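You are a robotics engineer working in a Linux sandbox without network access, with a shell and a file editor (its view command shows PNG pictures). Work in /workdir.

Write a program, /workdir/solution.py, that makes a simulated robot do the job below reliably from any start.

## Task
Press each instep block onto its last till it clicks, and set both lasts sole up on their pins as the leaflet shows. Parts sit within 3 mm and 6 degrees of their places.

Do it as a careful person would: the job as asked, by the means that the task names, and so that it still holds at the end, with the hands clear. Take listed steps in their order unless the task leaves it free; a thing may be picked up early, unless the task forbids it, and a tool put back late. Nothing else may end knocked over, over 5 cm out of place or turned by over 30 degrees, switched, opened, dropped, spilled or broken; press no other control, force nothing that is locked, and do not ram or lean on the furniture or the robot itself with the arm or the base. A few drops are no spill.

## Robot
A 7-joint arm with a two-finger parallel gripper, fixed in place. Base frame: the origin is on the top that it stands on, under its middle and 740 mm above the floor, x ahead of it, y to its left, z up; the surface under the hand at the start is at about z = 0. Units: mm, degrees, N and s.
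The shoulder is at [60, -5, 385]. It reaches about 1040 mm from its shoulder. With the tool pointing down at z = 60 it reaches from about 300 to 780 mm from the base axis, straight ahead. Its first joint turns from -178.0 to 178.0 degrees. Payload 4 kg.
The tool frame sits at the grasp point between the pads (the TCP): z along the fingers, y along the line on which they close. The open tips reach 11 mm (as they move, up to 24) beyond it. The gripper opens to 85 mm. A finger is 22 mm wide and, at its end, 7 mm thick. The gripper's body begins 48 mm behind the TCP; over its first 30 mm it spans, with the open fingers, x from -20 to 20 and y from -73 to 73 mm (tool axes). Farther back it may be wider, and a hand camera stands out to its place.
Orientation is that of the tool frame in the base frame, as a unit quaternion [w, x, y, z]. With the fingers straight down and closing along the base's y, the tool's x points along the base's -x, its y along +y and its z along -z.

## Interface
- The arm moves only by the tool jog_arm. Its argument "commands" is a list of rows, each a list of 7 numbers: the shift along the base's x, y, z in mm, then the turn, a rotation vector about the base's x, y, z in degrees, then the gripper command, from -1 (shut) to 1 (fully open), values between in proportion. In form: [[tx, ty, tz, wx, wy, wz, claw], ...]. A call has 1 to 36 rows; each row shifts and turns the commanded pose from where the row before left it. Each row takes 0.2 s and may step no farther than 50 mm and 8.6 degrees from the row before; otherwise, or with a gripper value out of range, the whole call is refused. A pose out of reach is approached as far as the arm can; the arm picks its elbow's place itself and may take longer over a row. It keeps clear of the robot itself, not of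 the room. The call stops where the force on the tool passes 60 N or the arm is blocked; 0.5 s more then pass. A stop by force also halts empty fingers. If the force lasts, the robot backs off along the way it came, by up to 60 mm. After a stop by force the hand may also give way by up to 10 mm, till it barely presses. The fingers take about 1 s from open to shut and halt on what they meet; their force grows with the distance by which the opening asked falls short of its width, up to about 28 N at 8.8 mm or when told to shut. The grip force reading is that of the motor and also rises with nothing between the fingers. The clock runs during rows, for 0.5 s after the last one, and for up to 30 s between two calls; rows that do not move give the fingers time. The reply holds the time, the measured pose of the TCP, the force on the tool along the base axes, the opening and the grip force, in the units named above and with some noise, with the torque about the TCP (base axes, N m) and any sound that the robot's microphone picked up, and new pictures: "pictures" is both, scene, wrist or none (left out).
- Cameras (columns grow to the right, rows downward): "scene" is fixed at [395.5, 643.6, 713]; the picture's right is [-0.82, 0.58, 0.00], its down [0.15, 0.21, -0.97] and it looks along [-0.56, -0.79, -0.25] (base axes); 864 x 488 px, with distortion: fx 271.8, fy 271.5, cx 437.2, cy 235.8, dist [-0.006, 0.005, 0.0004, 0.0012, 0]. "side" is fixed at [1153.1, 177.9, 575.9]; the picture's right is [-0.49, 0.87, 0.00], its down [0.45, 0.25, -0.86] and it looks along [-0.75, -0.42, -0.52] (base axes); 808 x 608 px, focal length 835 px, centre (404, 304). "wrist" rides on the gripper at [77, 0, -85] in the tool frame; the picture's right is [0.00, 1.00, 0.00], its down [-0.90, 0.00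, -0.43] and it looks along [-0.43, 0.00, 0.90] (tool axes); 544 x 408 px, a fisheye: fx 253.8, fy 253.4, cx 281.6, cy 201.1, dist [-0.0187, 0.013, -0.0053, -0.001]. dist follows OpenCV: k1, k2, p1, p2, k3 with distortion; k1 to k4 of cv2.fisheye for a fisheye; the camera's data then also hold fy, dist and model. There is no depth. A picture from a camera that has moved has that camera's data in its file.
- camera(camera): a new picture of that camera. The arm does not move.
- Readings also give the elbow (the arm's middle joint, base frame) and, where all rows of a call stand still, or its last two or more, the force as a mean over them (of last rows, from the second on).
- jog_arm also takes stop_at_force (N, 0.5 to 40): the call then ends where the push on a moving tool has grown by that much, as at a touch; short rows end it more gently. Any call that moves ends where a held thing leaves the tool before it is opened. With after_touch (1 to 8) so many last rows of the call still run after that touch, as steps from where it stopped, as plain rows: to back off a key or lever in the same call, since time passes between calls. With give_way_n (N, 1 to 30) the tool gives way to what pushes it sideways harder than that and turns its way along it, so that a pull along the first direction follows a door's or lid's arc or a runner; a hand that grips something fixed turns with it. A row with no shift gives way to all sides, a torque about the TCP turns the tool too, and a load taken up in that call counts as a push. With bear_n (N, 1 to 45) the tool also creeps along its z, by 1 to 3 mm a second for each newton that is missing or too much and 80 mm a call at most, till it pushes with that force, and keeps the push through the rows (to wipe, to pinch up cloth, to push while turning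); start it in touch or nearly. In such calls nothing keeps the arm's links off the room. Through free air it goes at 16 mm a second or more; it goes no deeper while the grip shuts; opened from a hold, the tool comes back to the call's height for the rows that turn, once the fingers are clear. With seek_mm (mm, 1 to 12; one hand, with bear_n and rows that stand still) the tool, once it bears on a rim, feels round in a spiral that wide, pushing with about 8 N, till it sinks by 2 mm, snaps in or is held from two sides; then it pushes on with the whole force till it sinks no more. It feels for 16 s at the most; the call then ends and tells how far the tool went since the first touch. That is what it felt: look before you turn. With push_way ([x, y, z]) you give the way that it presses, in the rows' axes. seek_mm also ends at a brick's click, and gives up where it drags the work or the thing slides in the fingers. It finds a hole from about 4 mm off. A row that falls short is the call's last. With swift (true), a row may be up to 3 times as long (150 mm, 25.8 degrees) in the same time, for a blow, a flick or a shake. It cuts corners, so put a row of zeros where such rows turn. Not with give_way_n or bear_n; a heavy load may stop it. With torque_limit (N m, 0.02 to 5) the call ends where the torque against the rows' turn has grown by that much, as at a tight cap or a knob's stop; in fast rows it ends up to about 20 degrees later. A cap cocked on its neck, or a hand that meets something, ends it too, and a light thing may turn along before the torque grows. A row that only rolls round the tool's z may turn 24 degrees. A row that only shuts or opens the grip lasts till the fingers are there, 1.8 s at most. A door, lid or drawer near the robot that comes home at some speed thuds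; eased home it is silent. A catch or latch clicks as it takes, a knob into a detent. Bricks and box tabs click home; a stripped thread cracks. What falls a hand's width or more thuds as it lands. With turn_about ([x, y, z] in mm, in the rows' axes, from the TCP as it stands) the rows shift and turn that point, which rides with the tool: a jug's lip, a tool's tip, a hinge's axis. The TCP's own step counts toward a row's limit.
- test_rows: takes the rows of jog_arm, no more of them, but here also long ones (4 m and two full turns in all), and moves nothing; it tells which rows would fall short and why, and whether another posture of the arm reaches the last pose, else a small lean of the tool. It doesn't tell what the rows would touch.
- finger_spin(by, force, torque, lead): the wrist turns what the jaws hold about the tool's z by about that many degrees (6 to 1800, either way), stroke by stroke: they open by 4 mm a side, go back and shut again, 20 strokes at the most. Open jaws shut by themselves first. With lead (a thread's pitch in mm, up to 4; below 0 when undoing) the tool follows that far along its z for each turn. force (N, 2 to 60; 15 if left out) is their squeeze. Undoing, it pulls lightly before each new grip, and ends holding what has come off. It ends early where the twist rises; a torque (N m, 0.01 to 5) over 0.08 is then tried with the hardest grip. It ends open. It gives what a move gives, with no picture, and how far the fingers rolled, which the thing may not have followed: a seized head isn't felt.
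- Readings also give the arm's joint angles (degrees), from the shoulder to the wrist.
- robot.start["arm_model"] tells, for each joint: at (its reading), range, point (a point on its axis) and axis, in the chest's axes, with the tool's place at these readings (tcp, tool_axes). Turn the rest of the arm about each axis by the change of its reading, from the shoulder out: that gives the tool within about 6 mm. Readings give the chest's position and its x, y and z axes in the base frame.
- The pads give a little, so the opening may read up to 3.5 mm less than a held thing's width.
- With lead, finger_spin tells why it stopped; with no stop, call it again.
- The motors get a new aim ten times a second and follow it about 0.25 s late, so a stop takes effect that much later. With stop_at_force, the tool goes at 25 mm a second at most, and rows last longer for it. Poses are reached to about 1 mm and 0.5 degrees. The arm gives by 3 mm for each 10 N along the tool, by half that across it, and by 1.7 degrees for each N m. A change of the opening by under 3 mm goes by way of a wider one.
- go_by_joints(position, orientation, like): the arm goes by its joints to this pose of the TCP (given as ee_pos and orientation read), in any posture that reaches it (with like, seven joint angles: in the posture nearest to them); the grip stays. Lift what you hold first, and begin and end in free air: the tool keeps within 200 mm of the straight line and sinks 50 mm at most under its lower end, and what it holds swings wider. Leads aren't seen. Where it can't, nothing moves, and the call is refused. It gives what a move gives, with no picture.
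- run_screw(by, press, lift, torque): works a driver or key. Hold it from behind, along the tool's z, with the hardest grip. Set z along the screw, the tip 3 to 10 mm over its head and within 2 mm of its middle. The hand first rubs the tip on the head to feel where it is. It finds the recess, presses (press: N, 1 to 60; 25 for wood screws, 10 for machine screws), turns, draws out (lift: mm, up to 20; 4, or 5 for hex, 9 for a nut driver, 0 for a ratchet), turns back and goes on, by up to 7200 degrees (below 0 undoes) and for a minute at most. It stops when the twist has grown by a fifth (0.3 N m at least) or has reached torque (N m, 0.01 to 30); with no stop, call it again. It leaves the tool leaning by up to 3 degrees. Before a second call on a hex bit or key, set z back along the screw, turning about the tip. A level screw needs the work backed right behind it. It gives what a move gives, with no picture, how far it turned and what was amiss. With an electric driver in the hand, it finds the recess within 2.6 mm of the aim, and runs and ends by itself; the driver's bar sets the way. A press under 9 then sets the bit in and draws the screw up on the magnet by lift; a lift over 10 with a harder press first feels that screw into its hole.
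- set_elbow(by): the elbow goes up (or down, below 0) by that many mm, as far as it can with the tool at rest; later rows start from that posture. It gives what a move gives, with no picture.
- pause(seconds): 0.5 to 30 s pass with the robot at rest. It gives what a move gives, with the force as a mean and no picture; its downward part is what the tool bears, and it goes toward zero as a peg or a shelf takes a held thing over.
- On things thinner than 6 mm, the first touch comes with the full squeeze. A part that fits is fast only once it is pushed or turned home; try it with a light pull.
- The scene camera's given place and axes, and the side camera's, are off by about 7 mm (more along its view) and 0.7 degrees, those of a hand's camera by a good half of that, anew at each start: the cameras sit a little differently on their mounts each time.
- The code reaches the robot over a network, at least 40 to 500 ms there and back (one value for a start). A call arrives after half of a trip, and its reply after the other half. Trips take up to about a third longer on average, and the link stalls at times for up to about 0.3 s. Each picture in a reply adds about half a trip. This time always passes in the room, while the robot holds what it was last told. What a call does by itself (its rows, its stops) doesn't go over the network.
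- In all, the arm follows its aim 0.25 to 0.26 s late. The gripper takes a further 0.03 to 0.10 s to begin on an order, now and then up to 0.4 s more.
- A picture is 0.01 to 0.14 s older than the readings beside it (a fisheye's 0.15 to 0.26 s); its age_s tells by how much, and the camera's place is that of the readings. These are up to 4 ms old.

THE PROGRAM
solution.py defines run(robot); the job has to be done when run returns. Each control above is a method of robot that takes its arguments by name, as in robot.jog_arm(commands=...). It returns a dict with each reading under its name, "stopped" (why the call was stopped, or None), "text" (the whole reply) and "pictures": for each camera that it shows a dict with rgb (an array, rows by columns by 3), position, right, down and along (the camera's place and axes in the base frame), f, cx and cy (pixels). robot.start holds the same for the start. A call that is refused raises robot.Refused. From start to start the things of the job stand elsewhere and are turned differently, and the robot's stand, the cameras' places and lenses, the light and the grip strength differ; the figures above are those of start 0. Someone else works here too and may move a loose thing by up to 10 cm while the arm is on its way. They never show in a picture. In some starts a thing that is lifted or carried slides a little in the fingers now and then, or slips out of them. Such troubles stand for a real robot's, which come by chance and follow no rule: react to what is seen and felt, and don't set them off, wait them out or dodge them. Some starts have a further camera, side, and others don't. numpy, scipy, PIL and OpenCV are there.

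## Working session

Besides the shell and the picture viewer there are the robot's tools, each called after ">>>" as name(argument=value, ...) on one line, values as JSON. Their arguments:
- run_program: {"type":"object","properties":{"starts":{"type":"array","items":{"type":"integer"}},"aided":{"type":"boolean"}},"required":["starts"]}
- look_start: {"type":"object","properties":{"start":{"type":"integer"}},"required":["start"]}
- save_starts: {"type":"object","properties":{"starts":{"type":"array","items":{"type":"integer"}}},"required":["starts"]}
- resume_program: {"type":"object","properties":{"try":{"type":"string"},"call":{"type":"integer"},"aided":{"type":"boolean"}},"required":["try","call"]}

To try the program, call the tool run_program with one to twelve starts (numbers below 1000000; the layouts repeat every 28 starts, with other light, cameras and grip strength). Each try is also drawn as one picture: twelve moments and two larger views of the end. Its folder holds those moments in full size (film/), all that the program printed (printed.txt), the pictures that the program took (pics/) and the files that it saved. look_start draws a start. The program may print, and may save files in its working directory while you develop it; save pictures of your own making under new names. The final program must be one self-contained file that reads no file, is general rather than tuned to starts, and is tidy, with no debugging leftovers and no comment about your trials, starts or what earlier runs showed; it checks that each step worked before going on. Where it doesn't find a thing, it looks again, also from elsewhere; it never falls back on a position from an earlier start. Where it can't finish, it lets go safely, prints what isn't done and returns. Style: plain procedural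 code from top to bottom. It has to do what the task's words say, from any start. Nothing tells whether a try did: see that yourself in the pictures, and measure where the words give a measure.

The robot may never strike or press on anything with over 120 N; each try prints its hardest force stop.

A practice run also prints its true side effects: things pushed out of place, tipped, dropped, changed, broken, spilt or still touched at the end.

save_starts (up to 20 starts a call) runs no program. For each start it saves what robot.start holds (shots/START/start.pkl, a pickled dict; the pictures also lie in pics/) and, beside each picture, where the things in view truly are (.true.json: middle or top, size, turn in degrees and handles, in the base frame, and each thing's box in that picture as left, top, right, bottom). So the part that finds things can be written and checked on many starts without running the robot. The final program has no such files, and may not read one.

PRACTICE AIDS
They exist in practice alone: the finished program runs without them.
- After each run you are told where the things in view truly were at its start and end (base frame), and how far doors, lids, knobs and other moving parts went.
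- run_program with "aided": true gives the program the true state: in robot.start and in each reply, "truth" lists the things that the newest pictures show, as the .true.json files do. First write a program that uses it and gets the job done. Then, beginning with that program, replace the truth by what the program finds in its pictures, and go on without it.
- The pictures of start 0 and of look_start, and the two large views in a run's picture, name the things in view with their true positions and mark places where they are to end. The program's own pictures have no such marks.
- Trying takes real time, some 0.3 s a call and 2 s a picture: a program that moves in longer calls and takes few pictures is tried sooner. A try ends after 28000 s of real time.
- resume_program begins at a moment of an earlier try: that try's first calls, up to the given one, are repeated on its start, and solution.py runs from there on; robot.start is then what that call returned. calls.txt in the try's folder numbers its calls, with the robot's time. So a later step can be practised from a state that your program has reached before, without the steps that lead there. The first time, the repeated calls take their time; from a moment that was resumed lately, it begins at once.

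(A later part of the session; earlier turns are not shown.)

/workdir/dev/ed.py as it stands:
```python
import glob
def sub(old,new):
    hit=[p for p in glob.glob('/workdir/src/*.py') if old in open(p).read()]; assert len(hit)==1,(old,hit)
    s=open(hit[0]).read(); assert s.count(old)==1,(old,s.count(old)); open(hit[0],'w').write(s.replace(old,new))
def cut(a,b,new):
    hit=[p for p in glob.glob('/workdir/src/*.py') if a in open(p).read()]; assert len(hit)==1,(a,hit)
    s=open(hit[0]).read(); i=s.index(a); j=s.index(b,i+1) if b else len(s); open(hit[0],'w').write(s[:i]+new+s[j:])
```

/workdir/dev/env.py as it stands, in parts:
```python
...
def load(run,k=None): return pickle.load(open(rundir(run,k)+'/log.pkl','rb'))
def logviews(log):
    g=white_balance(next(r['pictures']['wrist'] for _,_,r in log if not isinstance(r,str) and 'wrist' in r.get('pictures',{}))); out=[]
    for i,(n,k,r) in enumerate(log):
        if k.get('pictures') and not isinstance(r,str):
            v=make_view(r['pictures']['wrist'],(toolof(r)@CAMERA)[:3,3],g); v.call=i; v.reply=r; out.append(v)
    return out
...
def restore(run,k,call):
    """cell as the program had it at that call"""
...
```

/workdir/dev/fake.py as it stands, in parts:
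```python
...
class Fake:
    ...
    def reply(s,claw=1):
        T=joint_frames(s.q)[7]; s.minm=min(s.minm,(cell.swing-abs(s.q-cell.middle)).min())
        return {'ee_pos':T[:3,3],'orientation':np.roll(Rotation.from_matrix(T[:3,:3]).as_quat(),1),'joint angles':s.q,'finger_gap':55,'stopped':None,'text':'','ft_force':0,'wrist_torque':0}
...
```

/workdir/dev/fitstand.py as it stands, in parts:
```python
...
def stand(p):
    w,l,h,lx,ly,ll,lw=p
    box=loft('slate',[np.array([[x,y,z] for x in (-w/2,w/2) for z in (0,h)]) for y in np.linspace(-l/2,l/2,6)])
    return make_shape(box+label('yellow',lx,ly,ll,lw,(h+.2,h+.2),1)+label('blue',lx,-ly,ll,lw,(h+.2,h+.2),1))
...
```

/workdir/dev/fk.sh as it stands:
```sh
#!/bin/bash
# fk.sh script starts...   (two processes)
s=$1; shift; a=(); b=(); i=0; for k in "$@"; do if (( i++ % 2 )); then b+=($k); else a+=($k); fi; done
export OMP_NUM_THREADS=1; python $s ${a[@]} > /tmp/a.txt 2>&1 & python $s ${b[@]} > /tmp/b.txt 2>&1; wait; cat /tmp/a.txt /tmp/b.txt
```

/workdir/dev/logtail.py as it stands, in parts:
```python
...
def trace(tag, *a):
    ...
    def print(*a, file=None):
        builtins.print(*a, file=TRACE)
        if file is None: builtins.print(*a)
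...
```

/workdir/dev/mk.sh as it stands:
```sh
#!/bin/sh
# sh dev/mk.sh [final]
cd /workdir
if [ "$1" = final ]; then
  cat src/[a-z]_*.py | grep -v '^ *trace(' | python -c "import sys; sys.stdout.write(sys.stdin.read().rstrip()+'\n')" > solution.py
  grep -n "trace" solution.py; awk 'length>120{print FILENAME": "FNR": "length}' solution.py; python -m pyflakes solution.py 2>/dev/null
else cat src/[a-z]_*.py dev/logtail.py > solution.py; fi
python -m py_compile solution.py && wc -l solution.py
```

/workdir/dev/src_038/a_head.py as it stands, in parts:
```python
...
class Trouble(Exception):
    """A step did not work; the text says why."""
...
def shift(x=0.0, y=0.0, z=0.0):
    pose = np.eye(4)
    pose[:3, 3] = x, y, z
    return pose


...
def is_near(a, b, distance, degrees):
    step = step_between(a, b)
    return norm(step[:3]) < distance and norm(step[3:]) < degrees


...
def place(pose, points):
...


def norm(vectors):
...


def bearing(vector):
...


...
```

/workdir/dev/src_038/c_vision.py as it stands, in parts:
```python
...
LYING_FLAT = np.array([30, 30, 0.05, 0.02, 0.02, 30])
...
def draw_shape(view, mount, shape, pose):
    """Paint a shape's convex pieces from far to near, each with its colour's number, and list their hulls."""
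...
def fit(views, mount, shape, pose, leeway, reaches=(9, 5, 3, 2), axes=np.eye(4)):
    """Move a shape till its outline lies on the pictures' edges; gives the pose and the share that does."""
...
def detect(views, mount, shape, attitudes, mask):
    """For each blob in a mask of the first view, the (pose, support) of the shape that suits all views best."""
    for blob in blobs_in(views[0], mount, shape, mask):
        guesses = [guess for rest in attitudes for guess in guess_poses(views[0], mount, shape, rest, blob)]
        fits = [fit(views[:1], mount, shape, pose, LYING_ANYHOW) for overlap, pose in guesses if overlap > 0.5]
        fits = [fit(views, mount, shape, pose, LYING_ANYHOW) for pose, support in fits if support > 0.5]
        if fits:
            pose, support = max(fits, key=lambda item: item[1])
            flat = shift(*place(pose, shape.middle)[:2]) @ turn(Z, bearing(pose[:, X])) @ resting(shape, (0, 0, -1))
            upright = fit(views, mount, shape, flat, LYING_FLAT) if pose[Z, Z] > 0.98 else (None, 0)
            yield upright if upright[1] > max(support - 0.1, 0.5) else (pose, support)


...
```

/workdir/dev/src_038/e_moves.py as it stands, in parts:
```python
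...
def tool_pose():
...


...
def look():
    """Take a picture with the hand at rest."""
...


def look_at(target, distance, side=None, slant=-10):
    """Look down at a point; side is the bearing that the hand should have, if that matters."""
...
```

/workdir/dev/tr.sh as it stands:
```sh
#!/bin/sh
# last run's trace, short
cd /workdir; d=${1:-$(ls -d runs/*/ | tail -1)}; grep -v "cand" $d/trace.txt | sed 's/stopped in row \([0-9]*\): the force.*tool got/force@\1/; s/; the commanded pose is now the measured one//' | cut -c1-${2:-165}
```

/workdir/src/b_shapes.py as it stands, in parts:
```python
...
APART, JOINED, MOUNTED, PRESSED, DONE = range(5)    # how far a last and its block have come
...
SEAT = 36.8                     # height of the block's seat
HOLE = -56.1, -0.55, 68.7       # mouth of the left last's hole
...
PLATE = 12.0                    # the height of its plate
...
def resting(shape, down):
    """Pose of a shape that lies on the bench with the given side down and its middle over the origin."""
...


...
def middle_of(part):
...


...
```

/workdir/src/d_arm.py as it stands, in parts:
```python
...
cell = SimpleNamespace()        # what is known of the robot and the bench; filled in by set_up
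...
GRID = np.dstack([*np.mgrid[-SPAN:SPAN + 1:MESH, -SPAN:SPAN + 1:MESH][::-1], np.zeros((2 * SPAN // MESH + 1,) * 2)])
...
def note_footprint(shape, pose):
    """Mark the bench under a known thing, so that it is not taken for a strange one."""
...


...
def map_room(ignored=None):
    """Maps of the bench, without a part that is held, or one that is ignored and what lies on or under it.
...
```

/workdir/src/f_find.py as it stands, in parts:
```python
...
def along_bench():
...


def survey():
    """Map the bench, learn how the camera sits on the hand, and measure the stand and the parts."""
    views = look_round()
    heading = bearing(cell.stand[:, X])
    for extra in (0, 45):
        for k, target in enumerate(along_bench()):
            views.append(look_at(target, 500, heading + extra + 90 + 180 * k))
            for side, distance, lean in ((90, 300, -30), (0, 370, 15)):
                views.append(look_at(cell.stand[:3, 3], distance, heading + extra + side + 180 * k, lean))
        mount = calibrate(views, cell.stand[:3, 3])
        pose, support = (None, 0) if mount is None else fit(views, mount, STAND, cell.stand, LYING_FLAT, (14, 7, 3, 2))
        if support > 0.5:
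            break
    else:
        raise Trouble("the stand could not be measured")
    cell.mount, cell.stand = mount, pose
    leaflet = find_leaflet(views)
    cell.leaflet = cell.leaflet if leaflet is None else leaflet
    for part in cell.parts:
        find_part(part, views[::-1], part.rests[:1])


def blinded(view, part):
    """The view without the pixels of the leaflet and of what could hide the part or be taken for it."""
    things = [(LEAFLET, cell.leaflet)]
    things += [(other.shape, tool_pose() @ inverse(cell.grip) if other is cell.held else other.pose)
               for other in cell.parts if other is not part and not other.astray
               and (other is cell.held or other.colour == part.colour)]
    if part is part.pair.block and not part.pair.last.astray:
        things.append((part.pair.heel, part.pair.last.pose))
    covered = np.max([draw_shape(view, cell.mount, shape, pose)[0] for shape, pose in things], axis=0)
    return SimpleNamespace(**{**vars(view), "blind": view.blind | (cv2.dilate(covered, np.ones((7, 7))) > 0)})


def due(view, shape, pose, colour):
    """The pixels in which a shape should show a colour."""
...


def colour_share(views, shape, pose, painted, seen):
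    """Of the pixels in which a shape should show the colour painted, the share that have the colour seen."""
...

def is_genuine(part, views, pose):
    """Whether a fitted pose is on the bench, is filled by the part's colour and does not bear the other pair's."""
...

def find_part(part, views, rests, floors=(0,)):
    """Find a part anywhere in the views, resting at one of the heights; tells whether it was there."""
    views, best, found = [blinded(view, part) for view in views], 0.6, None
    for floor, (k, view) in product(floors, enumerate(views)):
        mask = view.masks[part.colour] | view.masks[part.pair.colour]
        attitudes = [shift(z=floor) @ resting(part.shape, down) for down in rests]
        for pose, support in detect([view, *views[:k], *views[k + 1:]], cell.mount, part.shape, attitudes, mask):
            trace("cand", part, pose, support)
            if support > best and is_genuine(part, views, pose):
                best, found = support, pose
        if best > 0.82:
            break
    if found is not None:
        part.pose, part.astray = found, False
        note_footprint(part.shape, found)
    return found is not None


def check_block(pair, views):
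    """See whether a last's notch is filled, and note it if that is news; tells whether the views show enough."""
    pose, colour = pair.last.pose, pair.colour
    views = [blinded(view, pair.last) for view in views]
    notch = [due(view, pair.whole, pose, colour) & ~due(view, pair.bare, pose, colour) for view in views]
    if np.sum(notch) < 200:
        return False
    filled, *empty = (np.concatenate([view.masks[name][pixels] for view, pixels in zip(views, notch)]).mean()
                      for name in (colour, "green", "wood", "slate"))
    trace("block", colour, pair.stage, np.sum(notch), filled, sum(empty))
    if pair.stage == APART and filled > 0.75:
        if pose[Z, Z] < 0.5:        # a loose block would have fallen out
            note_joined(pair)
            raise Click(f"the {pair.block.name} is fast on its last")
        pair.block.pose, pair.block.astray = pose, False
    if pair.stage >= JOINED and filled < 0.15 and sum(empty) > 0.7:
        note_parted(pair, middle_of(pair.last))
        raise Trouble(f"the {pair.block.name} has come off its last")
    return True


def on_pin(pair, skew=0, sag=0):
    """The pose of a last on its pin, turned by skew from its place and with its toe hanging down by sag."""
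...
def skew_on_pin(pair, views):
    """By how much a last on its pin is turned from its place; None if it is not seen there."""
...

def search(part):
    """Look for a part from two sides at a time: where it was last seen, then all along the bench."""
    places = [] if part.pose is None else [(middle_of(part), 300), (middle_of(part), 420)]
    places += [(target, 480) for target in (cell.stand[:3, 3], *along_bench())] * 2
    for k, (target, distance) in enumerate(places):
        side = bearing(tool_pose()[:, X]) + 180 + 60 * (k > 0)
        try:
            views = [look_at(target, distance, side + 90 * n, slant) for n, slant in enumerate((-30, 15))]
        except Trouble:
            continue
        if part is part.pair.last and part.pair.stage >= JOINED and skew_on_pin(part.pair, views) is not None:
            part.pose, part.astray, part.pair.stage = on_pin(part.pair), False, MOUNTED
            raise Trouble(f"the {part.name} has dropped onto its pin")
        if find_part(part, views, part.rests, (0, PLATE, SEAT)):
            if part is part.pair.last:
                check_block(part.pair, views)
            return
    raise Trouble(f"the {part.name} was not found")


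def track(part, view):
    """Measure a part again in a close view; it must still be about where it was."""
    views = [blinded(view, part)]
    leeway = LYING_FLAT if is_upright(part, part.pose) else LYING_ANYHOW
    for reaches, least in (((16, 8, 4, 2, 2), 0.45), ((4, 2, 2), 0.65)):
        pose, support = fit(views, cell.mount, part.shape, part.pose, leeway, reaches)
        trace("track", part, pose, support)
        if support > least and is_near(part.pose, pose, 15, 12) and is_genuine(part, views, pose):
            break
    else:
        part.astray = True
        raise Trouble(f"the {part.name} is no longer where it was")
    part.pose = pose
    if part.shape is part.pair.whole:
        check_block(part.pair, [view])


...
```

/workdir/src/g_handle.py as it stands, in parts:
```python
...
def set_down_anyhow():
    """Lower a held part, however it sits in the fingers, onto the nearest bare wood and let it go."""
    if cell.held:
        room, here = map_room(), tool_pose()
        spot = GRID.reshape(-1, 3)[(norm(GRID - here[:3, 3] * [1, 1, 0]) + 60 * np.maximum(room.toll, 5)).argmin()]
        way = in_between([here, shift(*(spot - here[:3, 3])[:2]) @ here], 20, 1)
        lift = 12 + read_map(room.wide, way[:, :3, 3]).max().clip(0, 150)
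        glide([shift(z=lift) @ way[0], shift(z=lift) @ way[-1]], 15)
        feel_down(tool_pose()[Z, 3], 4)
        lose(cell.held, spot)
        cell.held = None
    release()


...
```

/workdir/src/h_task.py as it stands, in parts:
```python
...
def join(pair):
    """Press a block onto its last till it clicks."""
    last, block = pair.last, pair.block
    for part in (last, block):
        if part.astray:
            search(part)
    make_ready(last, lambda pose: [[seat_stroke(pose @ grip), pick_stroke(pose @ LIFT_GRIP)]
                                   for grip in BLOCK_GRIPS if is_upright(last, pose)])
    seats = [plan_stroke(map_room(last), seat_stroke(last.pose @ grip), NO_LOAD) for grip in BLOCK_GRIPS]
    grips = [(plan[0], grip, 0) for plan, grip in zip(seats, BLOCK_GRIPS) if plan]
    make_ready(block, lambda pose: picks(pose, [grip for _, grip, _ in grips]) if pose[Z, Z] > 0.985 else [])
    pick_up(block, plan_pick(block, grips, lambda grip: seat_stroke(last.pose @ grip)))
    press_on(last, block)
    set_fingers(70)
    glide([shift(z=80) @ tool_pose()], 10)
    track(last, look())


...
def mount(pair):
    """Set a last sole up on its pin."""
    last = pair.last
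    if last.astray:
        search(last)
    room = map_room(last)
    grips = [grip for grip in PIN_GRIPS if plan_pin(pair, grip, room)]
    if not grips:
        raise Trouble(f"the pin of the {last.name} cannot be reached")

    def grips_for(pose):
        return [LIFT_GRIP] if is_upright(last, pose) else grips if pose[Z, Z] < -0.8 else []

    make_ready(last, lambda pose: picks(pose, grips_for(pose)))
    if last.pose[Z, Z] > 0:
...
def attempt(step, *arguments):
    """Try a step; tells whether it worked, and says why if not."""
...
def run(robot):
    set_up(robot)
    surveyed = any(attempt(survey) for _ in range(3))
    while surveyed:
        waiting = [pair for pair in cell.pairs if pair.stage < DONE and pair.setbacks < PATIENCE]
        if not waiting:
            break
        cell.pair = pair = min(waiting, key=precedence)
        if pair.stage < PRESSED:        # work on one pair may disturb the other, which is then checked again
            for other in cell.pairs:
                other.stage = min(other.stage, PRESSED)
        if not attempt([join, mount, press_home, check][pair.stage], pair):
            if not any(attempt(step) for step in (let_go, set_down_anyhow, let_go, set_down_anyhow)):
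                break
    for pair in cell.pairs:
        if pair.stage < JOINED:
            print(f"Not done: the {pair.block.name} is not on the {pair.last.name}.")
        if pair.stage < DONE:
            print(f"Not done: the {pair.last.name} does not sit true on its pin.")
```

View /workdir/v/a.png

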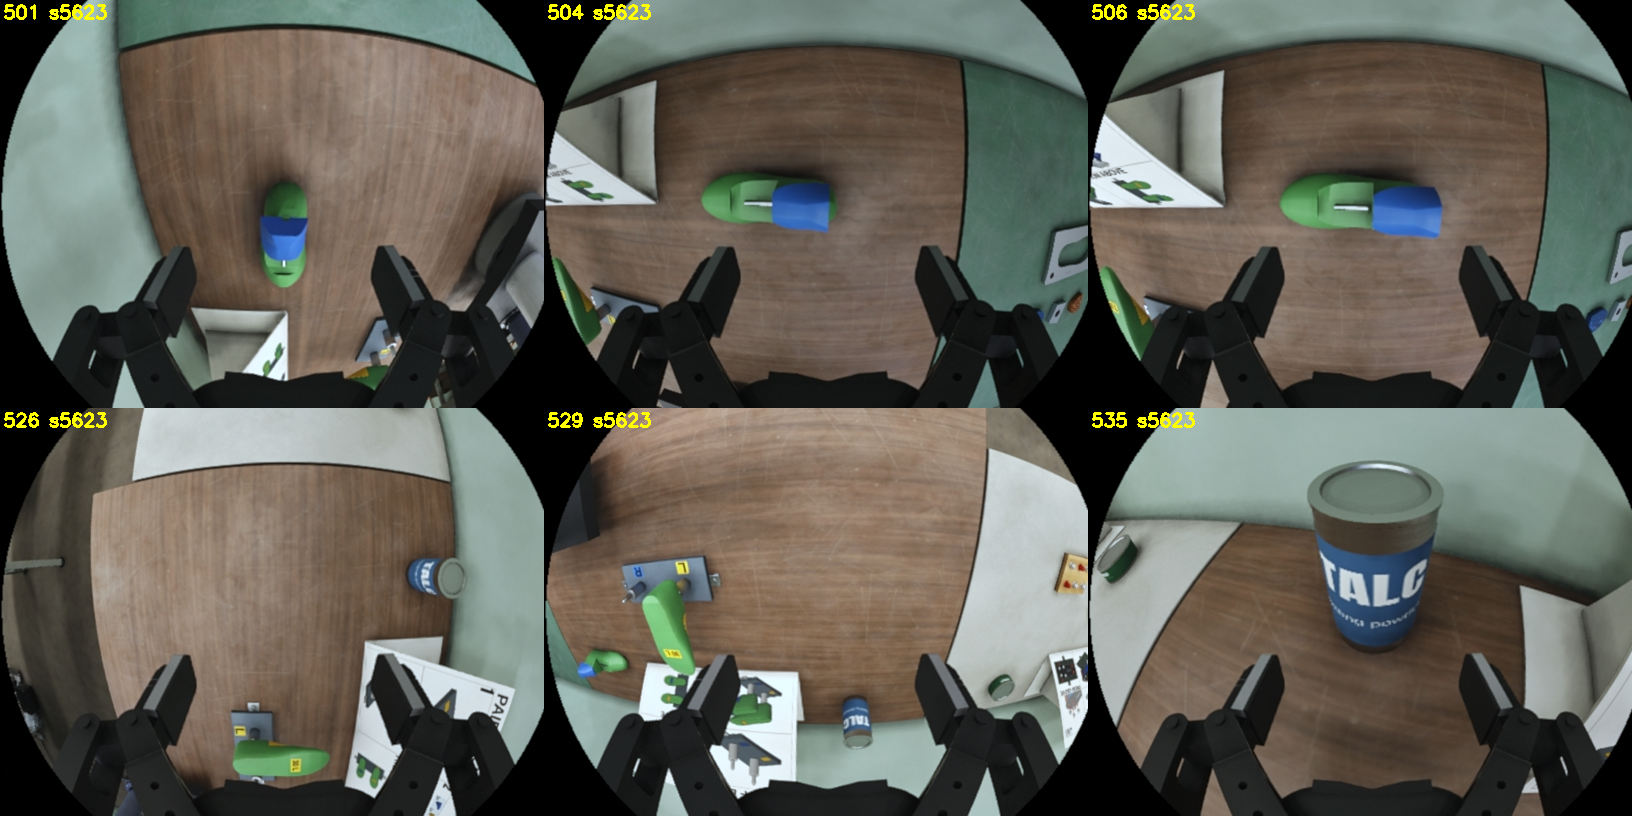

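```bash
cd /workdir; cat > dev/c2.py <<'EOF'
import re,glob,collections
import numpy as np
T=collections.defaultdict(list);F=collections.defaultdict(list)
for f in sorted(glob.glob('/workdir/runs/0[34]*/trace.txt')):
    run=f.split('/')[-2]
    if int(run[:3])<30: continue
    for l in open(f):
        m=re.match(r'\s*(\d+) cand (\w+ \w+) ([\d.]+) \[(.*?)\] err \[(.*?)\] yaw (\S+) tilt (\S+)',l)
        if not m: continue
        e=np.linalg.norm([float(x) for x in m[5].split()]); mid=[float(x) for x in m[4].split()]
        (T if e<8 else F)[run,int(m[1]),m[2]].append((float(m[3]),round(e),mid,m[7]))
for kind in ('yellow block','blue block','last'):
    b=sorted((max(v)[0],k,max(v)[1:]) for k,v in T.items() if kind in k[2])
    print(kind,len(b),np.percentile([x[0] for x in b],[0,2,5,10,25,50]))
    for x in b[:14]: print('   T',x)
    b=sorted(((max(v)[0],k,max(v)[1:], max(T[k])[0] if k in T else None) for k,v in F.items() if kind in k[2] and '040_start5623' not in k[0]),reverse=True)
    for x in [x for x in b if x[3] is None or x[3]<x[0]][:14]: print('   F',x)
EOF
python dev/c2.py
```

```text
yellow block 130 [0.19   0.2758 0.4245 0.849  0.91   0.95  ]
   T (0.19, ('033_start20', 223, 'yellow block'), (7, [434.0, 312.0, 65.0], '97.3/176'))
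   T (0.26, ('033_start20', 4107, 'yellow block'), (5, [438.0, 321.0, 65.0], '101.6/176'))
   T (0.27, ('033_start20', 779, 'yellow block'), (6, [438.0, 322.0, 65.0], '100.8/176'))
   T (0.28, ('033_start20', 3621, 'yellow block'), (5, [438.0, 322.0, 66.0], '101.9/176'))
   T (0.28, ('033_start25', 1474, 'yellow block'), (4, [462.0, -217.0, 65.0], '98.3/176'))
   T (0.3, ('033_start25', 1502, 'yellow block'), (4, [462.0, -217.0, 65.0], '97.7/176'))
   T (0.42, ('033_start25', 1570, 'yellow block'), (4, [462.0, -217.0, 65.0], '98.0/176'))
   T (0.43, ('033_start25', 982, 'yellow block'), (4, [461.0, -217.0, 65.0], '98.0/176'))
   T (0.71, ('038_start5058', 347, 'yellow block'), (1, [429.0, 186.0, 4.0], '153.8/153'))
   T (0.77, ('033_start25', 33, 'yellow block'), (1, [28.0, -252.0, 16.0], '0.0/0'))
   T (0.79, ('031_start19', 201, 'yellow block'), (0, [521.0, -35.0, 16.0], '0.0/0'))
   T (0.82, ('030_start7', 143, 'yellow block'), (0, [410.0, -62.0, 16.0], '0.0/0'))
   T (0.84, ('038_start5058', 414, 'yellow block'), (1, [333.0, 215.0, 16.0], '0.0/0'))
   T (0.85, ('033_start26', 200, 'yellow block'), (2, [563.0, 18.0, 53.0], '2.8/0'))
   F (0.77, ('033_start25', 1665, 'yellow block'), (45, [595.0, 16.0, 17.0], '19.7/0'), None)
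   F (0.68, ('033_start25', 1578, 'yellow block'), (104, [528.0, -290.0, 29.0], '79.6/176'), None)
   F (0.68, ('033_start20', 316, 'yellow block'), (91, [382.0, 266.0, 16.0], '17.0/176'), None)
   F (0.68, ('033_start20', 253, 'yellow block'), (77, [386.0, 275.0, 28.0], '18.9/176'), None)
   F (0.56, ('033_start25', 990, 'yellow block'), (93, [522.0, -285.0, 40.0], '80.0/176'), None)
   F (0.53, ('033_start25', 1120, 'yellow block'), (95, [514.0, -289.0, 28.0], '95.6/176'), None)
   F (0.52, ('033_start25', 458, 'yellow block'), (22, [461.0, -239.0, 66.0], '95.8/176'), None)
   F (0.51, ('033_start25', 435, 'yellow block'), (31, [461.0, -249.0, 66.0], '87.5/176'), None)
   F (0.5, ('033_start25', 1570, 'yellow block'), (32, [447.0, -219.0, 41.0], '109.4/176'), 0.42)
   F (0.5, ('033_start25', 1367, 'yellow block'), (30, [461.0, -248.0, 66.0], '87.5/176'), None)
   F (0.5, ('033_start25', 958, 'yellow block'), (31, [461.0, -248.0, 66.0], '87.6/176'), None)
   F (0.49, ('033_start25', 779, 'yellow block'), (22, [461.0, -239.0, 66.0], '95.9/176'), None)
   F (0.49, ('033_start20', 269, 'yellow block'), (21, [440.0, 338.0, 66.0], '94.8/176'), None)
   F (0.48, ('033_start20', 393, 'yellow block'), (32, [416.0, 342.0, 66.0], '98.9/176'), None)
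blue block 154 [0.55  0.68  0.783 0.82  0.86  0.94 ]
   T (0.55, ('038_start5017', 292, 'blue block'), (1, [260.0, -419.0, 4.0], '154.4/153'))
   T (0.62, ('034_start26', 247, 'blue block'), (0, [453.0, -34.0, 16.0], '0.0/0'))
   T (0.68, ('031_start19', 679, 'blue block'), (1, [450.0, 89.0, 4.0], '153.3/153'))
   T (0.68, ('033_start25', 33, 'blue block'), (1, [801.0, -187.0, 16.0], '0.0/0'))
   T (0.68, ('038_start5017', 301, 'blue block'), (1, [260.0, -419.0, 5.0], '154.1/153'))
   T (0.75, ('033_start25', 314, 'blue block'), (0, [419.0, -47.0, 16.0], '0.0/0'))
   T (0.76, ('031_start19', 505, 'blue block'), (1, [592.0, -146.0, 4.0], '154.0/153'))
   T (0.77, ('030_start12', 24, 'blue block'), (1, [732.0, 214.0, 16.0], '0.0/0'))
   T (0.79, ('040_start5645', 31, 'blue block'), (1, [365.0, 618.0, 16.0], '0.0/0'))
   T (0.81, ('033_start25', 159, 'blue block'), (1, [650.0, -154.0, 16.0], '0.0/0'))
   T (0.81, ('038_start5017', 502, 'blue block'), (1, [210.0, -355.0, 53.0], '0.6/0'))
   T (0.82, ('038_start5017', 452, 'blue block'), (1, [210.0, -355.0, 52.0], '0.5/0'))
   T (0.82, ('038_start5017', 462, 'blue block'), (1, [210.0, -356.0, 53.0], '0.6/0'))
   T (0.82, ('038_start5017', 472, 'blue block'), (2, [209.0, -355.0, 54.0], '0.7/0'))
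   F (0.88, ('038_start5017', 301, 'blue block'), (509, [-242.0, -495.0, 40.0], '168.0/153'), 0.68)
   F (0.85, ('038_start5017', 492, 'blue block'), (553, [-307.0, -546.0, 16.0], '6.9/0'), 0.84)
   F (0.69, ('038_start5017', 292, 'blue block'), (508, [-231.0, -538.0, 53.0], '11.0/153'), 0.55)
last 477 [0.61  0.69  0.71  0.736 0.79  0.88 ]
   T (0.61, ('040_start5623', 504, 'right last'), (0, [489.0, -30.0, 35.0], '0.0/0'))
   T (0.62, ('039_start5616', 249, 'right last'), (4, [256.0, -441.0, 30.0], '107.5/105'))
   T (0.63, ('031_start18', 314, 'right last'), (1, [514.0, 216.0, 32.0], '96.0/97'))
   T (0.64, ('031_start14', 334, 'right last'), (4, [-117.0, 246.0, 24.0], '106.4/105'))
   T (0.64, ('033_start25', 1707, 'left last'), (0, [565.0, 0.0, 35.0], '0.0/0'))
   T (0.66, ('033_start25', 2487, 'left last'), (0, [564.0, 0.0, 35.0], '0.0/0'))
   T (0.67, ('033_start25', 2757, 'left last'), (0, [564.0, 0.0, 35.0], '0.0/0'))
   T (0.69, ('030_start14', 514, 'right last'), (1, [-0.0, 504.0, 35.0], '0.0/0'))
   T (0.69, ('033_start25', 2007, 'left last'), (0, [564.0, 0.0, 35.0], '0.0/0'))
   T (0.69, ('033_start25', 2187, 'left last'), (0, [564.0, 0.0, 35.0], '0.0/0'))
   T (0.69, ('034_start26', 236, 'right last'), (1, [426.0, 57.0, 35.0], '0.0/0'))
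   T (0.7, ('033_start25', 1633, 'left last'), (1, [564.0, 0.0, 35.0], '0.0/0'))
   T (0.7, ('033_start25', 2127, 'left last'), (1, [564.0, 0.0, 35.0], '0.0/0'))
   T (0.7, ('033_start25', 2247, 'left last'), (0, [564.0, 0.0, 35.0], '0.0/0'))
   F (0.5, ('031_start14', 390, 'right last'), (17, [-144.0, 246.0, 38.0], '102.1/105'), None)
```

```bash
cd /workdir; cat > dev/c3.py <<'EOF'
exec(open('/workdir/dev/env.py').read())
import re
def trace(*a): pass
def spill(views,part,pose):
    out=[]
    for v in views:
        d=due(v,part.shape,pose,part.colour); n,lab=cv2.connectedComponents(np.uint8(v.masks[part.colour]&~v.blind))
        ids=np.setdiff1d(np.unique(lab[d]),[0]); m=np.isin(lab,ids)
        out.append(((m&~(cv2.dilate(np.uint8(d),np.ones((5,5)))>0)).sum(),d.sum()))
    out=np.sum(out,0); return out[0]/max(out[1],1)
jobs=[]
for f in sorted(glob.glob('/workdir/runs/03[89]*/trace.txt')+glob.glob('/workdir/runs/040*/trace.txt')):
    run,k=re.search(r'(\d+)_start(\d+)',f).groups()
    calls=sorted({(int(m[1]),m[2]) for m in re.finditer(r'(\d+) cand (\w+) block (0\.[6-9]|1\.0)',open(f).read()) if int(m[1])>45})
    if calls: jobs.append((int(run),int(k),calls))
for run,k,calls in jobs[int(sys.argv[1])::2]:
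    log=load(run,k); V=logviews(log)
    for c,col in calls:
        restore(run,k,c); part=cell.parts[1 if col=='yellow' else 3]; views=[blinded(v,part) for v in V if v.call<=c][-2:]
        tr=[t['centre'] for v in V if v.call<=c for t in v.reply['truth'] if t['name']==col+' instep block'][-1]
        R=[]
        for floor in (0,PLATE,SEAT,HOLE[Z]):
            for vs in (views,views[::-1]):
                for pose,s in detect(vs,cell.mount,part.shape,[shift(z=floor)@resting(part.shape,d) for d in part.rests],vs[0].masks[col]):
                    if s>0.58 and is_genuine(part,vs,pose): R.append((s,pose,floor))
            if R and max(r[0] for r in R)>0.82: break
        for good in (True,False):
            r=[x for x in R if (norm(place(x[1],[5.7,1.1*part.pair.hand,52.6])-tr)<10)==good]
            if r:
                s,pose,floor=max(r,key=lambda x:x[0])
                print(run,k,c,col,'T' if good else 'F','sup %.2f share %.2f spill %.2f'%(s,colour_share(views,part.shape,pose,col,col),spill(views,part,pose)),floor,place(pose,part.shape.middle).round(),'low %.0f'%place(pose,part.shape.points)[:,2].min(),'px',[int(due(v,part.shape,pose,col).sum()) for v in views],flush=True)
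EOF
time bash dev/fk.sh dev/c3.py 0 1 > /tmp/c3.txt; grep ' F ' /tmp/c3.txt; grep -c ' T ' /tmp/c3.txt; grep ' T ' /tmp/c3.txt | sort -k9,9n | head -15; echo; grep ' T ' /tmp/c3.txt | sort -k11,11nr | head -10; tail -3 /tmp/c3.txt
```

```text
39 5608 78 blue F sup 0.70 share 0.69 spill 0.44 0 [ 882. -538.   15.] low -14 px [0, 347]
39 5608 108 blue F sup 0.71 share 0.71 spill 0.16 0 [ 867. -543.    5.] low -12 px [589, 184]
39 5608 141 blue F sup 0.62 share 0.72 spill 0.99 0 [ 867. -644.    5.] low -2 px [218, 0]
40 5622 60 blue F sup 0.66 share 0.70 spill 0.38 0 [858.   6.  14.] low -6 px [0, 1026]
40 5639 71 blue F sup 0.89 share 0.72 spill 0.00 0 [608. 718.  15.] low -2 px [647, 0]
40 5653 127 blue F sup 0.63 share 0.69 spill 0.85 0 [ 784. -516.   15.] low -16 px [492, 436]
38 5013 83 blue F sup 0.92 share 0.69 spill 0.00 0 [896. 111.  16.] low -7 px [464, 0]
38 5017 442 blue F sup 0.85 share 0.91 spill 0.00 12.0 [ 211. -355.   24.] low 6 px [1040, 1567]
38 5017 452 blue F sup 0.83 share 0.92 spill 0.00 12.0 [ 210. -354.   20.] low 5 px [954, 1597]
38 5017 462 blue F sup 0.88 share 0.91 spill 0.00 12.0 [ 211. -355.   24.] low 6 px [1046, 1580]
38 5017 472 blue F sup 0.91 share 0.91 spill 0.00 12.0 [ 211. -356.   25.] low 7 px [1048, 1567]
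38 5017 482 blue F sup 0.88 share 0.91 spill 0.00 12.0 [ 211. -356.   25.] low 7 px [1031, 1569]
38 5017 492 blue F sup 0.85 share 0.93 spill 0.00 12.0 [ 210. -355.   19.] low 4 px [941, 1591]
38 5017 502 blue F sup 0.88 share 0.91 spill 0.00 12.0 [ 211. -356.   25.] low 7 px [1050, 1573]
38 5017 512 blue F sup 0.89 share 0.92 spill 0.00 12.0 [ 211. -356.   24.] low 7 px [1034, 1570]
38 5017 522 blue F sup 0.87 share 0.90 spill 0.00 12.0 [ 211. -355.   25.] low 7 px [1066, 1591]
38 5017 532 blue F sup 0.81 share 0.93 spill 0.00 12.0 [ 210. -355.   20.] low 7 px [936, 1579]
38 5017 542 blue F sup 0.88 share 0.91 spill 0.00 12.0 [ 211. -356.   25.] low 6 px [1038, 1549]
38 5017 552 blue F sup 0.88 share 0.91 spill 0.00 12.0 [ 211. -355.   24.] low 8 px [1045, 1579]
38 5017 562 blue F sup 0.88 share 0.91 spill 0.00 12.0 [ 211. -356.   25.] low 7 px [1033, 1565]
38 5017 572 blue F sup 0.86 share 0.91 spill 0.00 12.0 [ 211. -355.   25.] low 7 px [1051, 1575]
39 5017 107 blue F sup 0.64 share 0.70 spill 0.39 0 [858.  78.  14.] low -9 px [0, 895]
39 5017 145 blue F sup 0.67 share 0.75 spill 0.39 0 [862.  86.  15.] low -3 px [784, 0]
39 5017 230 yellow F sup 0.66 share 0.92 spill 0.01 0 [492. 192.  17.] low -4 px [1470, 2032]
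39 5609 146 blue F sup 0.68 share 0.68 spill 0.01 0 [ 761. -610.   15.] low -6 px [1006, 0]
39 5609 162 blue F sup 0.73 share 0.66 spill 0.01 0 [ 762. -611.   15.] low -6 px [981, 0]
39 5609 177 blue F sup 0.79 share 0.68 spill 0.01 0 [ 762. -610.   15.] low -6 px [996, 0]
39 5609 333 blue F sup 0.66 share 0.71 spill 0.26 0 [ 771. -588.    3.] low -8 px [0, 611]
40 5623 519 blue F sup 0.75 share 0.87 spill 0.00 68.7 [ 238. -411.   98.] low 63 px [377, 0]
40 5623 529 blue F sup 0.62 share 0.64 spill 0.02 12.0 [596. 706.  27.] low 1 px [704, 403]
40 5623 562 blue F sup 0.67 share 0.80 spill 0.69 0 [589. 698.   4.] low -15 px [100, 256]
40 5623 589 blue F sup 0.72 share 0.70 spill 0.27 12.0 [594. 706.  26.] low 5 px [199, 413]
40 5623 621 blue F sup 0.66 share 0.72 spill 0.27 12.0 [594. 704.  27.] low 6 px [204, 407]
40 5623 653 blue F sup 0.67 share 0.77 spill 0.61 0 [585. 708.   3.] low -14 px [129, 267]
40 5623 687 blue F sup 0.73 share 0.76 spill 0.58 0 [584. 707.   4.] low -13 px [127, 272]
40 5623 720 blue F sup 0.68 share 0.78 spill 0.62 0 [585. 709.   3.] low -14 px [126, 259]
40 5623 752 blue F sup 0.68 share 0.77 spill 0.62 0 [585. 708.   4.] low -14 px [128, 264]
40 5623 784 blue F sup 0.64 share 0.73 spill 0.55 12.0 [573. 693.  15.] low -3 px [135, 282]
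40 5623 812 blue F sup 0.64 share 0.78 spill 0.61 12.0 [581. 687.  14.] low -4 px [105, 266]
40 5623 847 blue F sup 0.70 share 0.79 spill 0.70 0 [589. 699.   4.] low -15 px [101, 257]
40 5623 873 blue F sup 0.71 share 0.71 spill 0.28 12.0 [595. 707.  27.] low 5 px [208, 406]
40 5623 905 blue F sup 0.67 share 0.77 spill 0.67 0 [590. 697.   3.] low -15 px [96, 266]
40 5623 933 blue F sup 0.72 share 0.78 spill 0.61 0 [587. 703.   4.] low -16 px [119, 267]
74
39 5607 84 blue T sup 0.85 share 0.84 spill 0.00 0 [ 690. -156.   16.] low 0 px [1516, 1685]
38 5017 301 blue T sup 0.66 share 0.85 spill 0.00 0 [ 261. -420.    3.] low -0 px [732, 906]
39 5608 78 blue T sup 0.86 share 0.86 spill 0.00 0 [ 863. -147.   16.] low 0 px [1489, 1060]
40 5644 85 blue T sup 0.89 share 0.86 spill 0.00 0 [720. 504.  16.] low -0 px [1641, 1641]
38 5017 127 blue T sup 0.87 share 0.87 spill 0.00 0 [461. 159.  16.] low -0 px [1249, 1434]
40 5653 108 blue T sup 0.93 share 0.88 spill 0.00 0 [ 798. -193.   16.] low 0 px [2105, 1775]
39 5017 107 blue T sup 0.93 share 0.89 spill 0.00 0 [537. 143.  16.] low 0 px [1528, 1746]
39 5017 164 blue T sup 0.89 share 0.89 spill 0.00 0 [420. -46.  16.] low -0 px [1131, 1705]
39 5609 61 blue T sup 0.94 share 0.89 spill 0.00 0 [ 371. -334.   16.] low -0 px [1263, 1943]
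38 5012 65 blue T sup 0.97 share 0.90 spill 0.00 0 [ 750. -221.   16.] low 0 px [1518, 1664]
38 5013 83 blue T sup 0.99 share 0.90 spill 0.00 0 [496.  14.  16.] low 0 px [1705, 1857]
38 5017 370 blue T sup 0.95 share 0.90 spill 0.00 0 [ 209. -391.   16.] low 0 px [1475, 1637]
39 5017 145 blue T sup 0.90 share 0.90 spill 0.00 0 [456.  36.  16.] low 0 px [1510, 1800]
40 5621 87 blue T sup 0.98 share 0.90 spill 0.00 0 [595. 421.  16.] low 0 px [2216, 1667]
40 5639 71 blue T sup 0.93 share 0.90 spill 0.00 0 [127. 492.  16.] low 0 px [1579, 1842]

38 5012 65 blue T sup 0.97 share 0.90 spill 0.00 0 [ 750. -221.   16.] low 0 px [1518, 1664]
38 5013 83 blue T sup 0.99 share 0.90 spill 0.00 0 [496.  14.  16.] low 0 px [1705, 1857]
38 5014 69 yellow T sup 1.00 share 1.00 spill 0.00 0 [  96. -227.   16.] low 0 px [1462, 1815]
38 5017 127 blue T sup 0.87 share 0.87 spill 0.00 0 [461. 159.  16.] low -0 px [1249, 1434]
38 5017 301 blue T sup 0.66 share 0.85 spill 0.00 0 [ 261. -420.    3.] low -0 px [732, 906]
38 5017 370 blue T sup 0.95 share 0.90 spill 0.00 0 [ 209. -391.   16.] low 0 px [1475, 1637]
38 5017 532 blue T sup 0.98 share 0.93 spill 0.00 36.8 [ 210. -355.   54.] low 37 px [1003, 1568]
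38 5017 86 yellow T sup 0.90 share 0.99 spill 0.00 0 [   7. -236.   16.] low 0 px [1908, 1673]
38 5058 117 blue T sup 1.00 share 0.93 spill 0.00 0 [371. 238.  16.] low 0 px [2470, 1765]
38 5058 140 yellow T sup 1.00 share 0.99 spill 0.00 0 [ 211. -291.   16.] low -0 px [2088, 2053]
40 5629 137 yellow T sup 0.96 share 0.94 spill 0.00 0 [540. 128.  29.] low 1 px [1865, 898]
40 5629 183 yellow T sup 0.94 share 0.99 spill 0.00 0 [559. 131.  16.] low 0 px [2027, 1721]
40 5644 85 blue T sup 0.89 share 0.86 spill 0.00 0 [720. 504.  16.] low -0 px [1641, 1641]
real	6m37.678s
user	8m59.248s
sys	0m21.986s
```

```bash
cd /workdir; sh dev/tr.sh runs/040_start5642 | cut -c1-170 | sed -n 1,90p; echo; sh dev/tr.sh runs/040_start5653 | cut -c1-170 | grep -B10 -A12 "hand was stopped"
```

```text
    0 STEP survey
   22 STEP join blue
   25 track blue block 0.85 [549. 608.  16.] err [ 0.1  0.8 -0.2] yaw -0.2 tilt 0.0/0
   28 gap 48.5
   29 level 26 123.0
   31 grip blue block 0.76 [ 89. 529.  51.] err [-0.2  0.3 -0.3] yaw -0.4 tilt 0.3/0 [-0.67 -1.31  0.27  0.3  -0.4   0.46] 1 True
   34 -- jog_arm force@5 [] 48.5
   34 touch 0.23
   42 track blue block 1.00 [ 92. 529.  16.] err [ 0.7  0.4 -0.2] yaw -0.3 tilt 0.0/0
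   46 gap 47.8
   47 level 18 134.52
   49 grip blue block 0.83 [314. 341. 123.] err [-0.5 -0.7  0.8] yaw 0.2 tilt 0.9/0 [ 0.1  -1.    0.14 -0.12  0.92  0.12] 1 True
   49 track right last 0.98 [333. 370.  35.] err [ 0.1 -0.1  0.3] yaw 0.0 tilt 0.0/0
   54 -- jog_arm None ['heard: snap'] 47.8
   54 seat True 0.25 [-0.4, -1.1, 8.5]
   57 track right last 0.86 [333. 370.  35.] err [ 0.1 -0.4  0.3] yaw -0.3 tilt 0.0/0
   57 block blue 1 5157 0.97 0.02
   57 STEP join yellow
   62 track left last 0.93 [275. 663.  35.] err [-0.4  0.5  0.3] yaw 0.4 tilt 0.0/0
   64 -- jog_arm force@8 [] 85.6
join: the hand was stopped: force@8
   64 STEP let_go
   66 STEP join yellow
   72 block yellow 0 3665 0.0 0.95
   77 track left last 0.92 [255. 744.  35.] err [1.2 1.  0.3] yaw 0.3 tilt 0.0/0
   83 gap 59.8
   85 grip left last 0.72 [259. 749.  60.] err [ 0.3  0.1 -0.3] yaw -0.3 tilt 3.9/4 [-2.92 -0.51  4.37  1.22 -3.71  9.61] 2 True
   85 level 23 87.34
   87 grip left last 0.76 [ 91. 530.  70.] err [ 0.1 -0.8 -0.6] yaw -0.7 tilt 0.3/0 [ 0.23 -0.21  0.25  0.16 -0.14 -0.28] 1 True
   89 -- jog_arm force@6 [] 57.1
   89 touch -0.08
   97 track yellow block 0.96 [ 41. 311.  16.] err [ 0.1  0.7 -0.2] yaw -0.4 tilt 0.0/0
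  101 gap 48.4
  102 level 23 129.3
  104 grip yellow block 0.77 [ 67. 491. 122.] err [ 0.1  0.1 -0.4] yaw -0.6 tilt 0.6/1 [ 0.55  0.91  0.73  0.38  0.19 -0.29] 1 True
  104 track left last 0.95 [ 89. 530.  35.] err [ 0.1 -0.4  0.3] yaw -0.4 tilt 0.0/0
  110 -- jog_arm None ['heard: snap'] 47.7
  110 seat True -0.83 [1.5, -2.4, 7.6]
  113 track left last 0.84 [ 89. 530.  35.] err [ 0.2 -0.3  0.3] yaw -0.5 tilt 0.0/0
  113 block yellow 1 3143 0.99 0.0
  113 STEP mount blue
mount: no room to turn the right last over
  113 STEP let_go
  114 STEP mount blue
mount: no room to turn the right last over
  114 STEP let_go
  115 STEP mount yellow
  119 track left last 0.86 [ 89. 531.  35.] err [ 0.  -0.2  0.3] yaw -0.4 tilt 0.0/0
  119 block yellow 1 5165 0.98 0.01
  124 gap 56.7
  125 joints left last
  131 grip left last 0.64 [169. 569. 131.] err [-0.6  0.7  1.6] yaw 179.7 tilt 91.3/90 [-1.03  1.14 -0.46  0.28  1.38 -0.  ] 1 True
  133 -- jog_arm force@5 [] 56.7
  133 touch 3.03
  137 gap 58.4
  138 level 51 167.72
  141 grip left last 0.68 [338. 462. 140.] err [-0.3  0.1  1.2] yaw 179.7 tilt 179.7/179 [-0.7   0.79 -0.59 -0.2  -0.28  1.33] 1 True
  143 -- jog_arm force@19 [] 58.4
  143 pin -0.21 [0.9, 0.1, -3.5] [0.0, 0.0, -0.03]
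  145 STEP mount blue
  145 drag right last [ 0.  0. -1.] [-46.98  17.1 ]
  151 track right last 0.88 [334. 371.  35.] err [0.5 0.5 0.3] yaw -0.2 tilt 0.0/0
  151 block blue 1 1839 0.92 0.04
  165 check right last 0.05 [254. 376.  86.] err [-38.4  -7.1  52.7] yaw -97.2 tilt 177.7/0 1.81 [-2.31 -1.61  0.01 -1.06 -1.32 -0.01]
  165 block blue 1 3106 0.93 0.02
  165 drag right last [ 0.  0. -1.] [-38.3  -32.14]
  169 track right last 0.80 [293. 384.  35.] err [0.7 0.7 0.3] yaw -0.1 tilt 0.0/0
  169 block blue 1 1827 0.93 0.03
  180 check right last 0.04 [269. 407.  87.] err [12.4 58.7 52.8] yaw -80.9 tilt 176.0/0 17.06 [ 4.59 16.58  0.07 -1.18  0.36  0.08]
  180 block blue 1 3153 0.93 0.02
  186 track right last 0.80 [257. 349.  35.] err [0.6 1.1 0.3] yaw -0.0 tilt 0.0/0
  186 block blue 1 1510 0.9 0.05
  189 gap 57.2
  190 level 17 177.83
  192 grip right last 0.68 [  9. 450.  71.] err [0.4 0.3 0.3] yaw -0.1 tilt 1.0/0 [ 0.49 -1.89 -0.3  -0.21  0.7   1.01] 1 True
  194 -- jog_arm force@6 [] 57.2
  194 touch 0.8
  203 track right last 0.92 [ 10. 451.  35.] err [1.3 0.4 0.3] yaw -0.3 tilt 0.0/0
  203 block blue 1 5159 0.96 0.01
  206 gap 57.3
  207 joints right last
  212 grip right last 0.56 [131. 612. 129.] err [0.5 0.5 1.1] yaw 73.6 tilt 89.9/90 [ 0.64 -1.15  1.36  0.07 -0.03 -0.22] 7 True
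  216 -- jog_arm force@5 [] 57.3
  216 touch 1.86
  221 gap 58.7
  222 joints right last
  230 grip right last 0.58 [252. 377. 140.] err [-0.1  0.2 -0.1] yaw -179.3 tilt 179.0/179 [-0.88 -1.03  0.29 -1.36 -0.44 -1.34] 7 True
  232 -- jog_arm force@19 [] 58.4
  232 pin -0.33 [0.1, -0.2, -2.1] [-0.05, 0.05, 0.01]
  234 STEP press_home yellow

  148 seat True 1.41 [0.9, -0.1, 1.4]
  151 track right last 0.90 [ 215. -251.   35.] err [ 0.6 -0.2  0.3] yaw 0.5 tilt 0.0/0
  151 block blue 1 3549 0.95 0.01
  151 STEP mount yellow
  162 track left last 0.86 [530. -18.  35.] err [0.5 0.1 0.3] yaw 0.1 tilt 0.0/0
  162 block yellow 1 5867 0.99 0.0
  165 gap 56.8
  166 level 26 109.7
  168 grip left last 0.57 [529.  10. 130.] err [-0.2 -0.   0.7] yaw -153.8 tilt 91.0/90 [-0.08  1.14  0.58 -0.38  0.62  0.1 ] 7 True
  169 -- jog_arm force@3 [] 54.1
mount: the hand was stopped: force@3
  169 STEP let_go
  170 grip left last 0.72 [526. -14.  92.] err [-0.3 -0.8 -0.1] yaw 38.8 tilt 88.2/88 [22.62 -1.91 23.12  4.61 -2.19 -1.55] 7 True
  170 level 28 133.91
  172 grip left last 0.74 [530.  10.  70.] err [ 0.8 -0.8  0.5] yaw -0.2 tilt 0.8/1 [-0.46  0.06 -0.04 -0.01  0.67 -0.06] 1 True
  175 -- jog_arm force@6 [] 54.1
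  175 touch 0.14
  178 STEP mount blue
  188 track right last 0.90 [ 215. -252.   35.] err [ 0.8 -0.4  0.3] yaw 0.5 tilt 0.0/0
  188 block blue 1 5825 0.96 0.01
  192 gap 56.8
  193 level 29 120.18
  195 grip right last 0.44 [ -19. -349.  140.] err [-0.  -0.6  0.2] yaw 18.7 tilt 84.0/84 [-9.3  -0.64  8.02  0.22 -5.92 -1.87] 7 True
```

```bash
cd /workdir; cp -r src dev/src_040; cat > /tmp/e.py <<'EOF'
exec(open('/workdir/dev/ed.py').read())
cut('def find_part(','def check_block(','''def find_part(part, views, rests, floors=(0,), decoys=()):
    """The pose of a part anywhere in the views but at the decoys, resting at one of the heights; or None."""
    views, best, found = [blinded(view, part) for view in views], 0.6, None
    attitudes = [shift(z=floor) @ resting(part.shape, down) for floor, down in product(floors, rests)]
    for k, view in enumerate(views):
        mask = view.masks[part.colour] | view.masks[part.pair.colour]
        for pose, support in detect([view, *views[:k], *views[k + 1:]], cell.mount, part.shape, attitudes, mask):
            trace("cand", part, pose, support)
            is_decoy = any(norm(place(pose, part.shape.middle) - spot) < 70 for spot in decoys)
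            if support > best and not is_decoy and is_genuine(part, views, pose):
                best, found = support, pose
        if best > 0.82:
            break
    return found


def note_found(part, pose):
    part.pose, part.astray = pose, False
    note_footprint(part.shape, pose)


''')
sub('''        find_part(part, views[::-1], part.rests[:1])
''','''        pose = find_part(part, views[::-1], part.rests[:1])
        if pose is not None:
            note_found(part, pose)
''')
cut('def search(part):','def track(','''def look_for(part, target, distance, swing, decoys):
    """Look for a part from two sides of a point, and believe what is seen from near by; gives where it seems to be."""
    side, is_last = bearing(tool_pose()[:, X]) + 180 + swing, part is part.pair.last
    try:
        views = [look_at(target, distance, side + 90 * k, slant) for k, slant in enumerate((-30, 15))]
    except Trouble:
        return None
    if is_last and part.pair.stage >= JOINED and skew_on_pin(part.pair, views) is not None:
        part.pose, part.astray, part.pair.stage = on_pin(part.pair), False, MOUNTED
        raise Trouble(f"the {part.name} has dropped onto its pin")
    pose = find_part(part, views, part.rests, (0, PLATE, SEAT) if is_last else (0, PLATE, SEAT, HOLE[Z]), decoys)
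    if pose is None:
        return None
    spot = place(pose, part.shape.middle)
    trace("seen", part, pose, max(norm(view.pose[:3, 3] - spot) for view in views))
    if all(norm(view.pose[:3, 3] - spot) < 400 for view in views):
        note_found(part, pose)
        if is_last:
            check_block(part.pair, views)
    return spot


def search(part):
    """Look for a part where it was last seen, then all along the bench; what is seen from afar gets a close look."""
    places = [] if part.pose is None else [(middle_of(part), 300), (middle_of(part), 420)]
    places += [(target, 480) for target in (cell.stand[:3, 3], *along_bench())] * 2
    decoys = []
    for k, (target, distance) in enumerate(places):
        spot = look_for(part, target, distance, 60 * (k > 0), decoys)
        if part.astray and spot is not None:
            look_for(part, spot, 300, 0, decoys)
            decoys.append(spot)
        if not part.astray:
            return
    raise Trouble(f"the {part.name} was not found")


def find_strays(pair):
    for part in (pair.last, pair.block) if pair.stage == APART else (pair.last,):
        if part.astray:
            search(part)


''')
sub('''    for part in (last, block):
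        if part.astray:
            search(part)
''','''    find_strays(pair)
''')
sub('''    if last.astray:
        search(last)
    room = map_room(last)
''','''    find_strays(pair)
    room = map_room(last)
''')
sub('''set_down_anyhow, let_go, set_down_anyhow)):
                break
''','''set_down_anyhow, let_go, set_down_anyhow)):
                break
            attempt(find_strays, pair)
''')
sub('''    if part is part.pair.block and not part.pair.last.astray:
        things.append((part.pair.heel, part.pair.last.pose))
    covered = np.max([draw_shape(view, cell.mount, shape, pose)[0] for shape, pose in things], axis=0)
''','''    covered = np.max([draw_shape(view, cell.mount, shape, pose)[0] for shape, pose in things], axis=0)
    if part is part.pair.block and not part.pair.last.astray:
        covered |= draw_shape(view, cell.mount, part.pair.heel, part.pair.last.pose)[0] * view.masks["green"]
''')
sub('''            upright = fit(views, mount, shape, flat, LYING_FLAT) if pose[Z, Z] > 0.98 else (None, 0)
''','''            upright = fit(views, mount, shape, flat, LYING_FLAT) if is_near(pose, flat, 12, 12) else (None, 0)
''')
sub('''        spot = GRID.reshape(-1, 3)[(norm(GRID - here[:3, 3] * [1, 1, 0]) + 60 * np.maximum(room.toll, 5)).argmin()]
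''','''        costs = norm(GRID - here[:3, 3] * [1, 1, 0]) + 60 * np.maximum(room.toll, 5)
        for part in cell.parts:
            if part.astray and part.pose is not None and part is not cell.held:
                costs += 3 * np.maximum(160 - norm(GRID - middle_of(part)), 0)
        spot = GRID.reshape(-1, 3)[costs.argmin()]
''')
sub('''onto the nearest bare wood and let it go."""''','''onto bare wood near by, clear of lost parts."""''')
EOF
python /tmp/e.py; sh dev/mk.sh final; cat dev/t5.py; grep -n "find_part" dev/*.py | grep -v "^dev/src" | cut -c1-140
```

```text
1805 solution.py
exec(open('/workdir/dev/env.py').read())
trace=lambda *a:0
for k in map(int,sys.argv[1:]):
    log=surveylog(k); set_up(Replay(log)); V=logviews(log); S=find_stand(V); cell.verbose=False
    cell.mount=calibrate(V,S[:3,3]); cell.stand,s=fit(V,cell.mount,STAND,S,LYING_FLAT,(14,7,3,2))
    cell.leaflet=find_leaflet(V); T=truth(k); t0=time.time()
    for v in V: note_wood(v); T.update({t['name']:t for t in v.reply['truth']})
    note_footprint(STAND,cell.stand); note_footprint(LEAFLET,cell.leaflet)
    t=T['last leaflet']; out='%2d %.2f %.2f leaf %s %.0f'%(k,s,bearing(cell.stand[:,0]),place(inverse(cell.leaflet),t['centre'])[:2].round(),wrap(t['yaw']+90-bearing(cell.leaflet[:,0])))
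    for part in cell.parts:
        t=T[part.name.replace('block','instep block')]
        if find_part(part,V[::-1],part.rests[:1]): out+=' | %s %.1f'%(place(inverse(part.pose),t['centre'])[:2].round(1),wrap(t['yaw']+90-bearing(part.pose[:,0])))
        else: out+=' | MISSING'
    print(out,'%.1fs'%(time.time()-t0),flush=True)
    cell.robot=None; cell.reading={kk:v for kk,v in cell.reading.items() if kk!='pictures'}
    pickle.dump(vars(cell),open(f'/workdir/dev/cell{k}.pkl','wb'))
dev/b5.py:12:        ok=find_part(part,[a,b],part.rests,(0,PLATE,SEAT)); TRACE=sys.stdout
dev/mc.py:37:def find_part(part,views,rests,floors):
dev/n1.py:12:    print([v.call for v in vs],find_part(pair.block,vs,pair.block.rests,(0,12,SEAT)))
dev/t5.py:12:        if find_part(part,V[::-1],part.rests[:1]): out+=' | %s %.1f'%(place(inverse(part.pose),t['centre'])[:2].round(1),wrap(t
```

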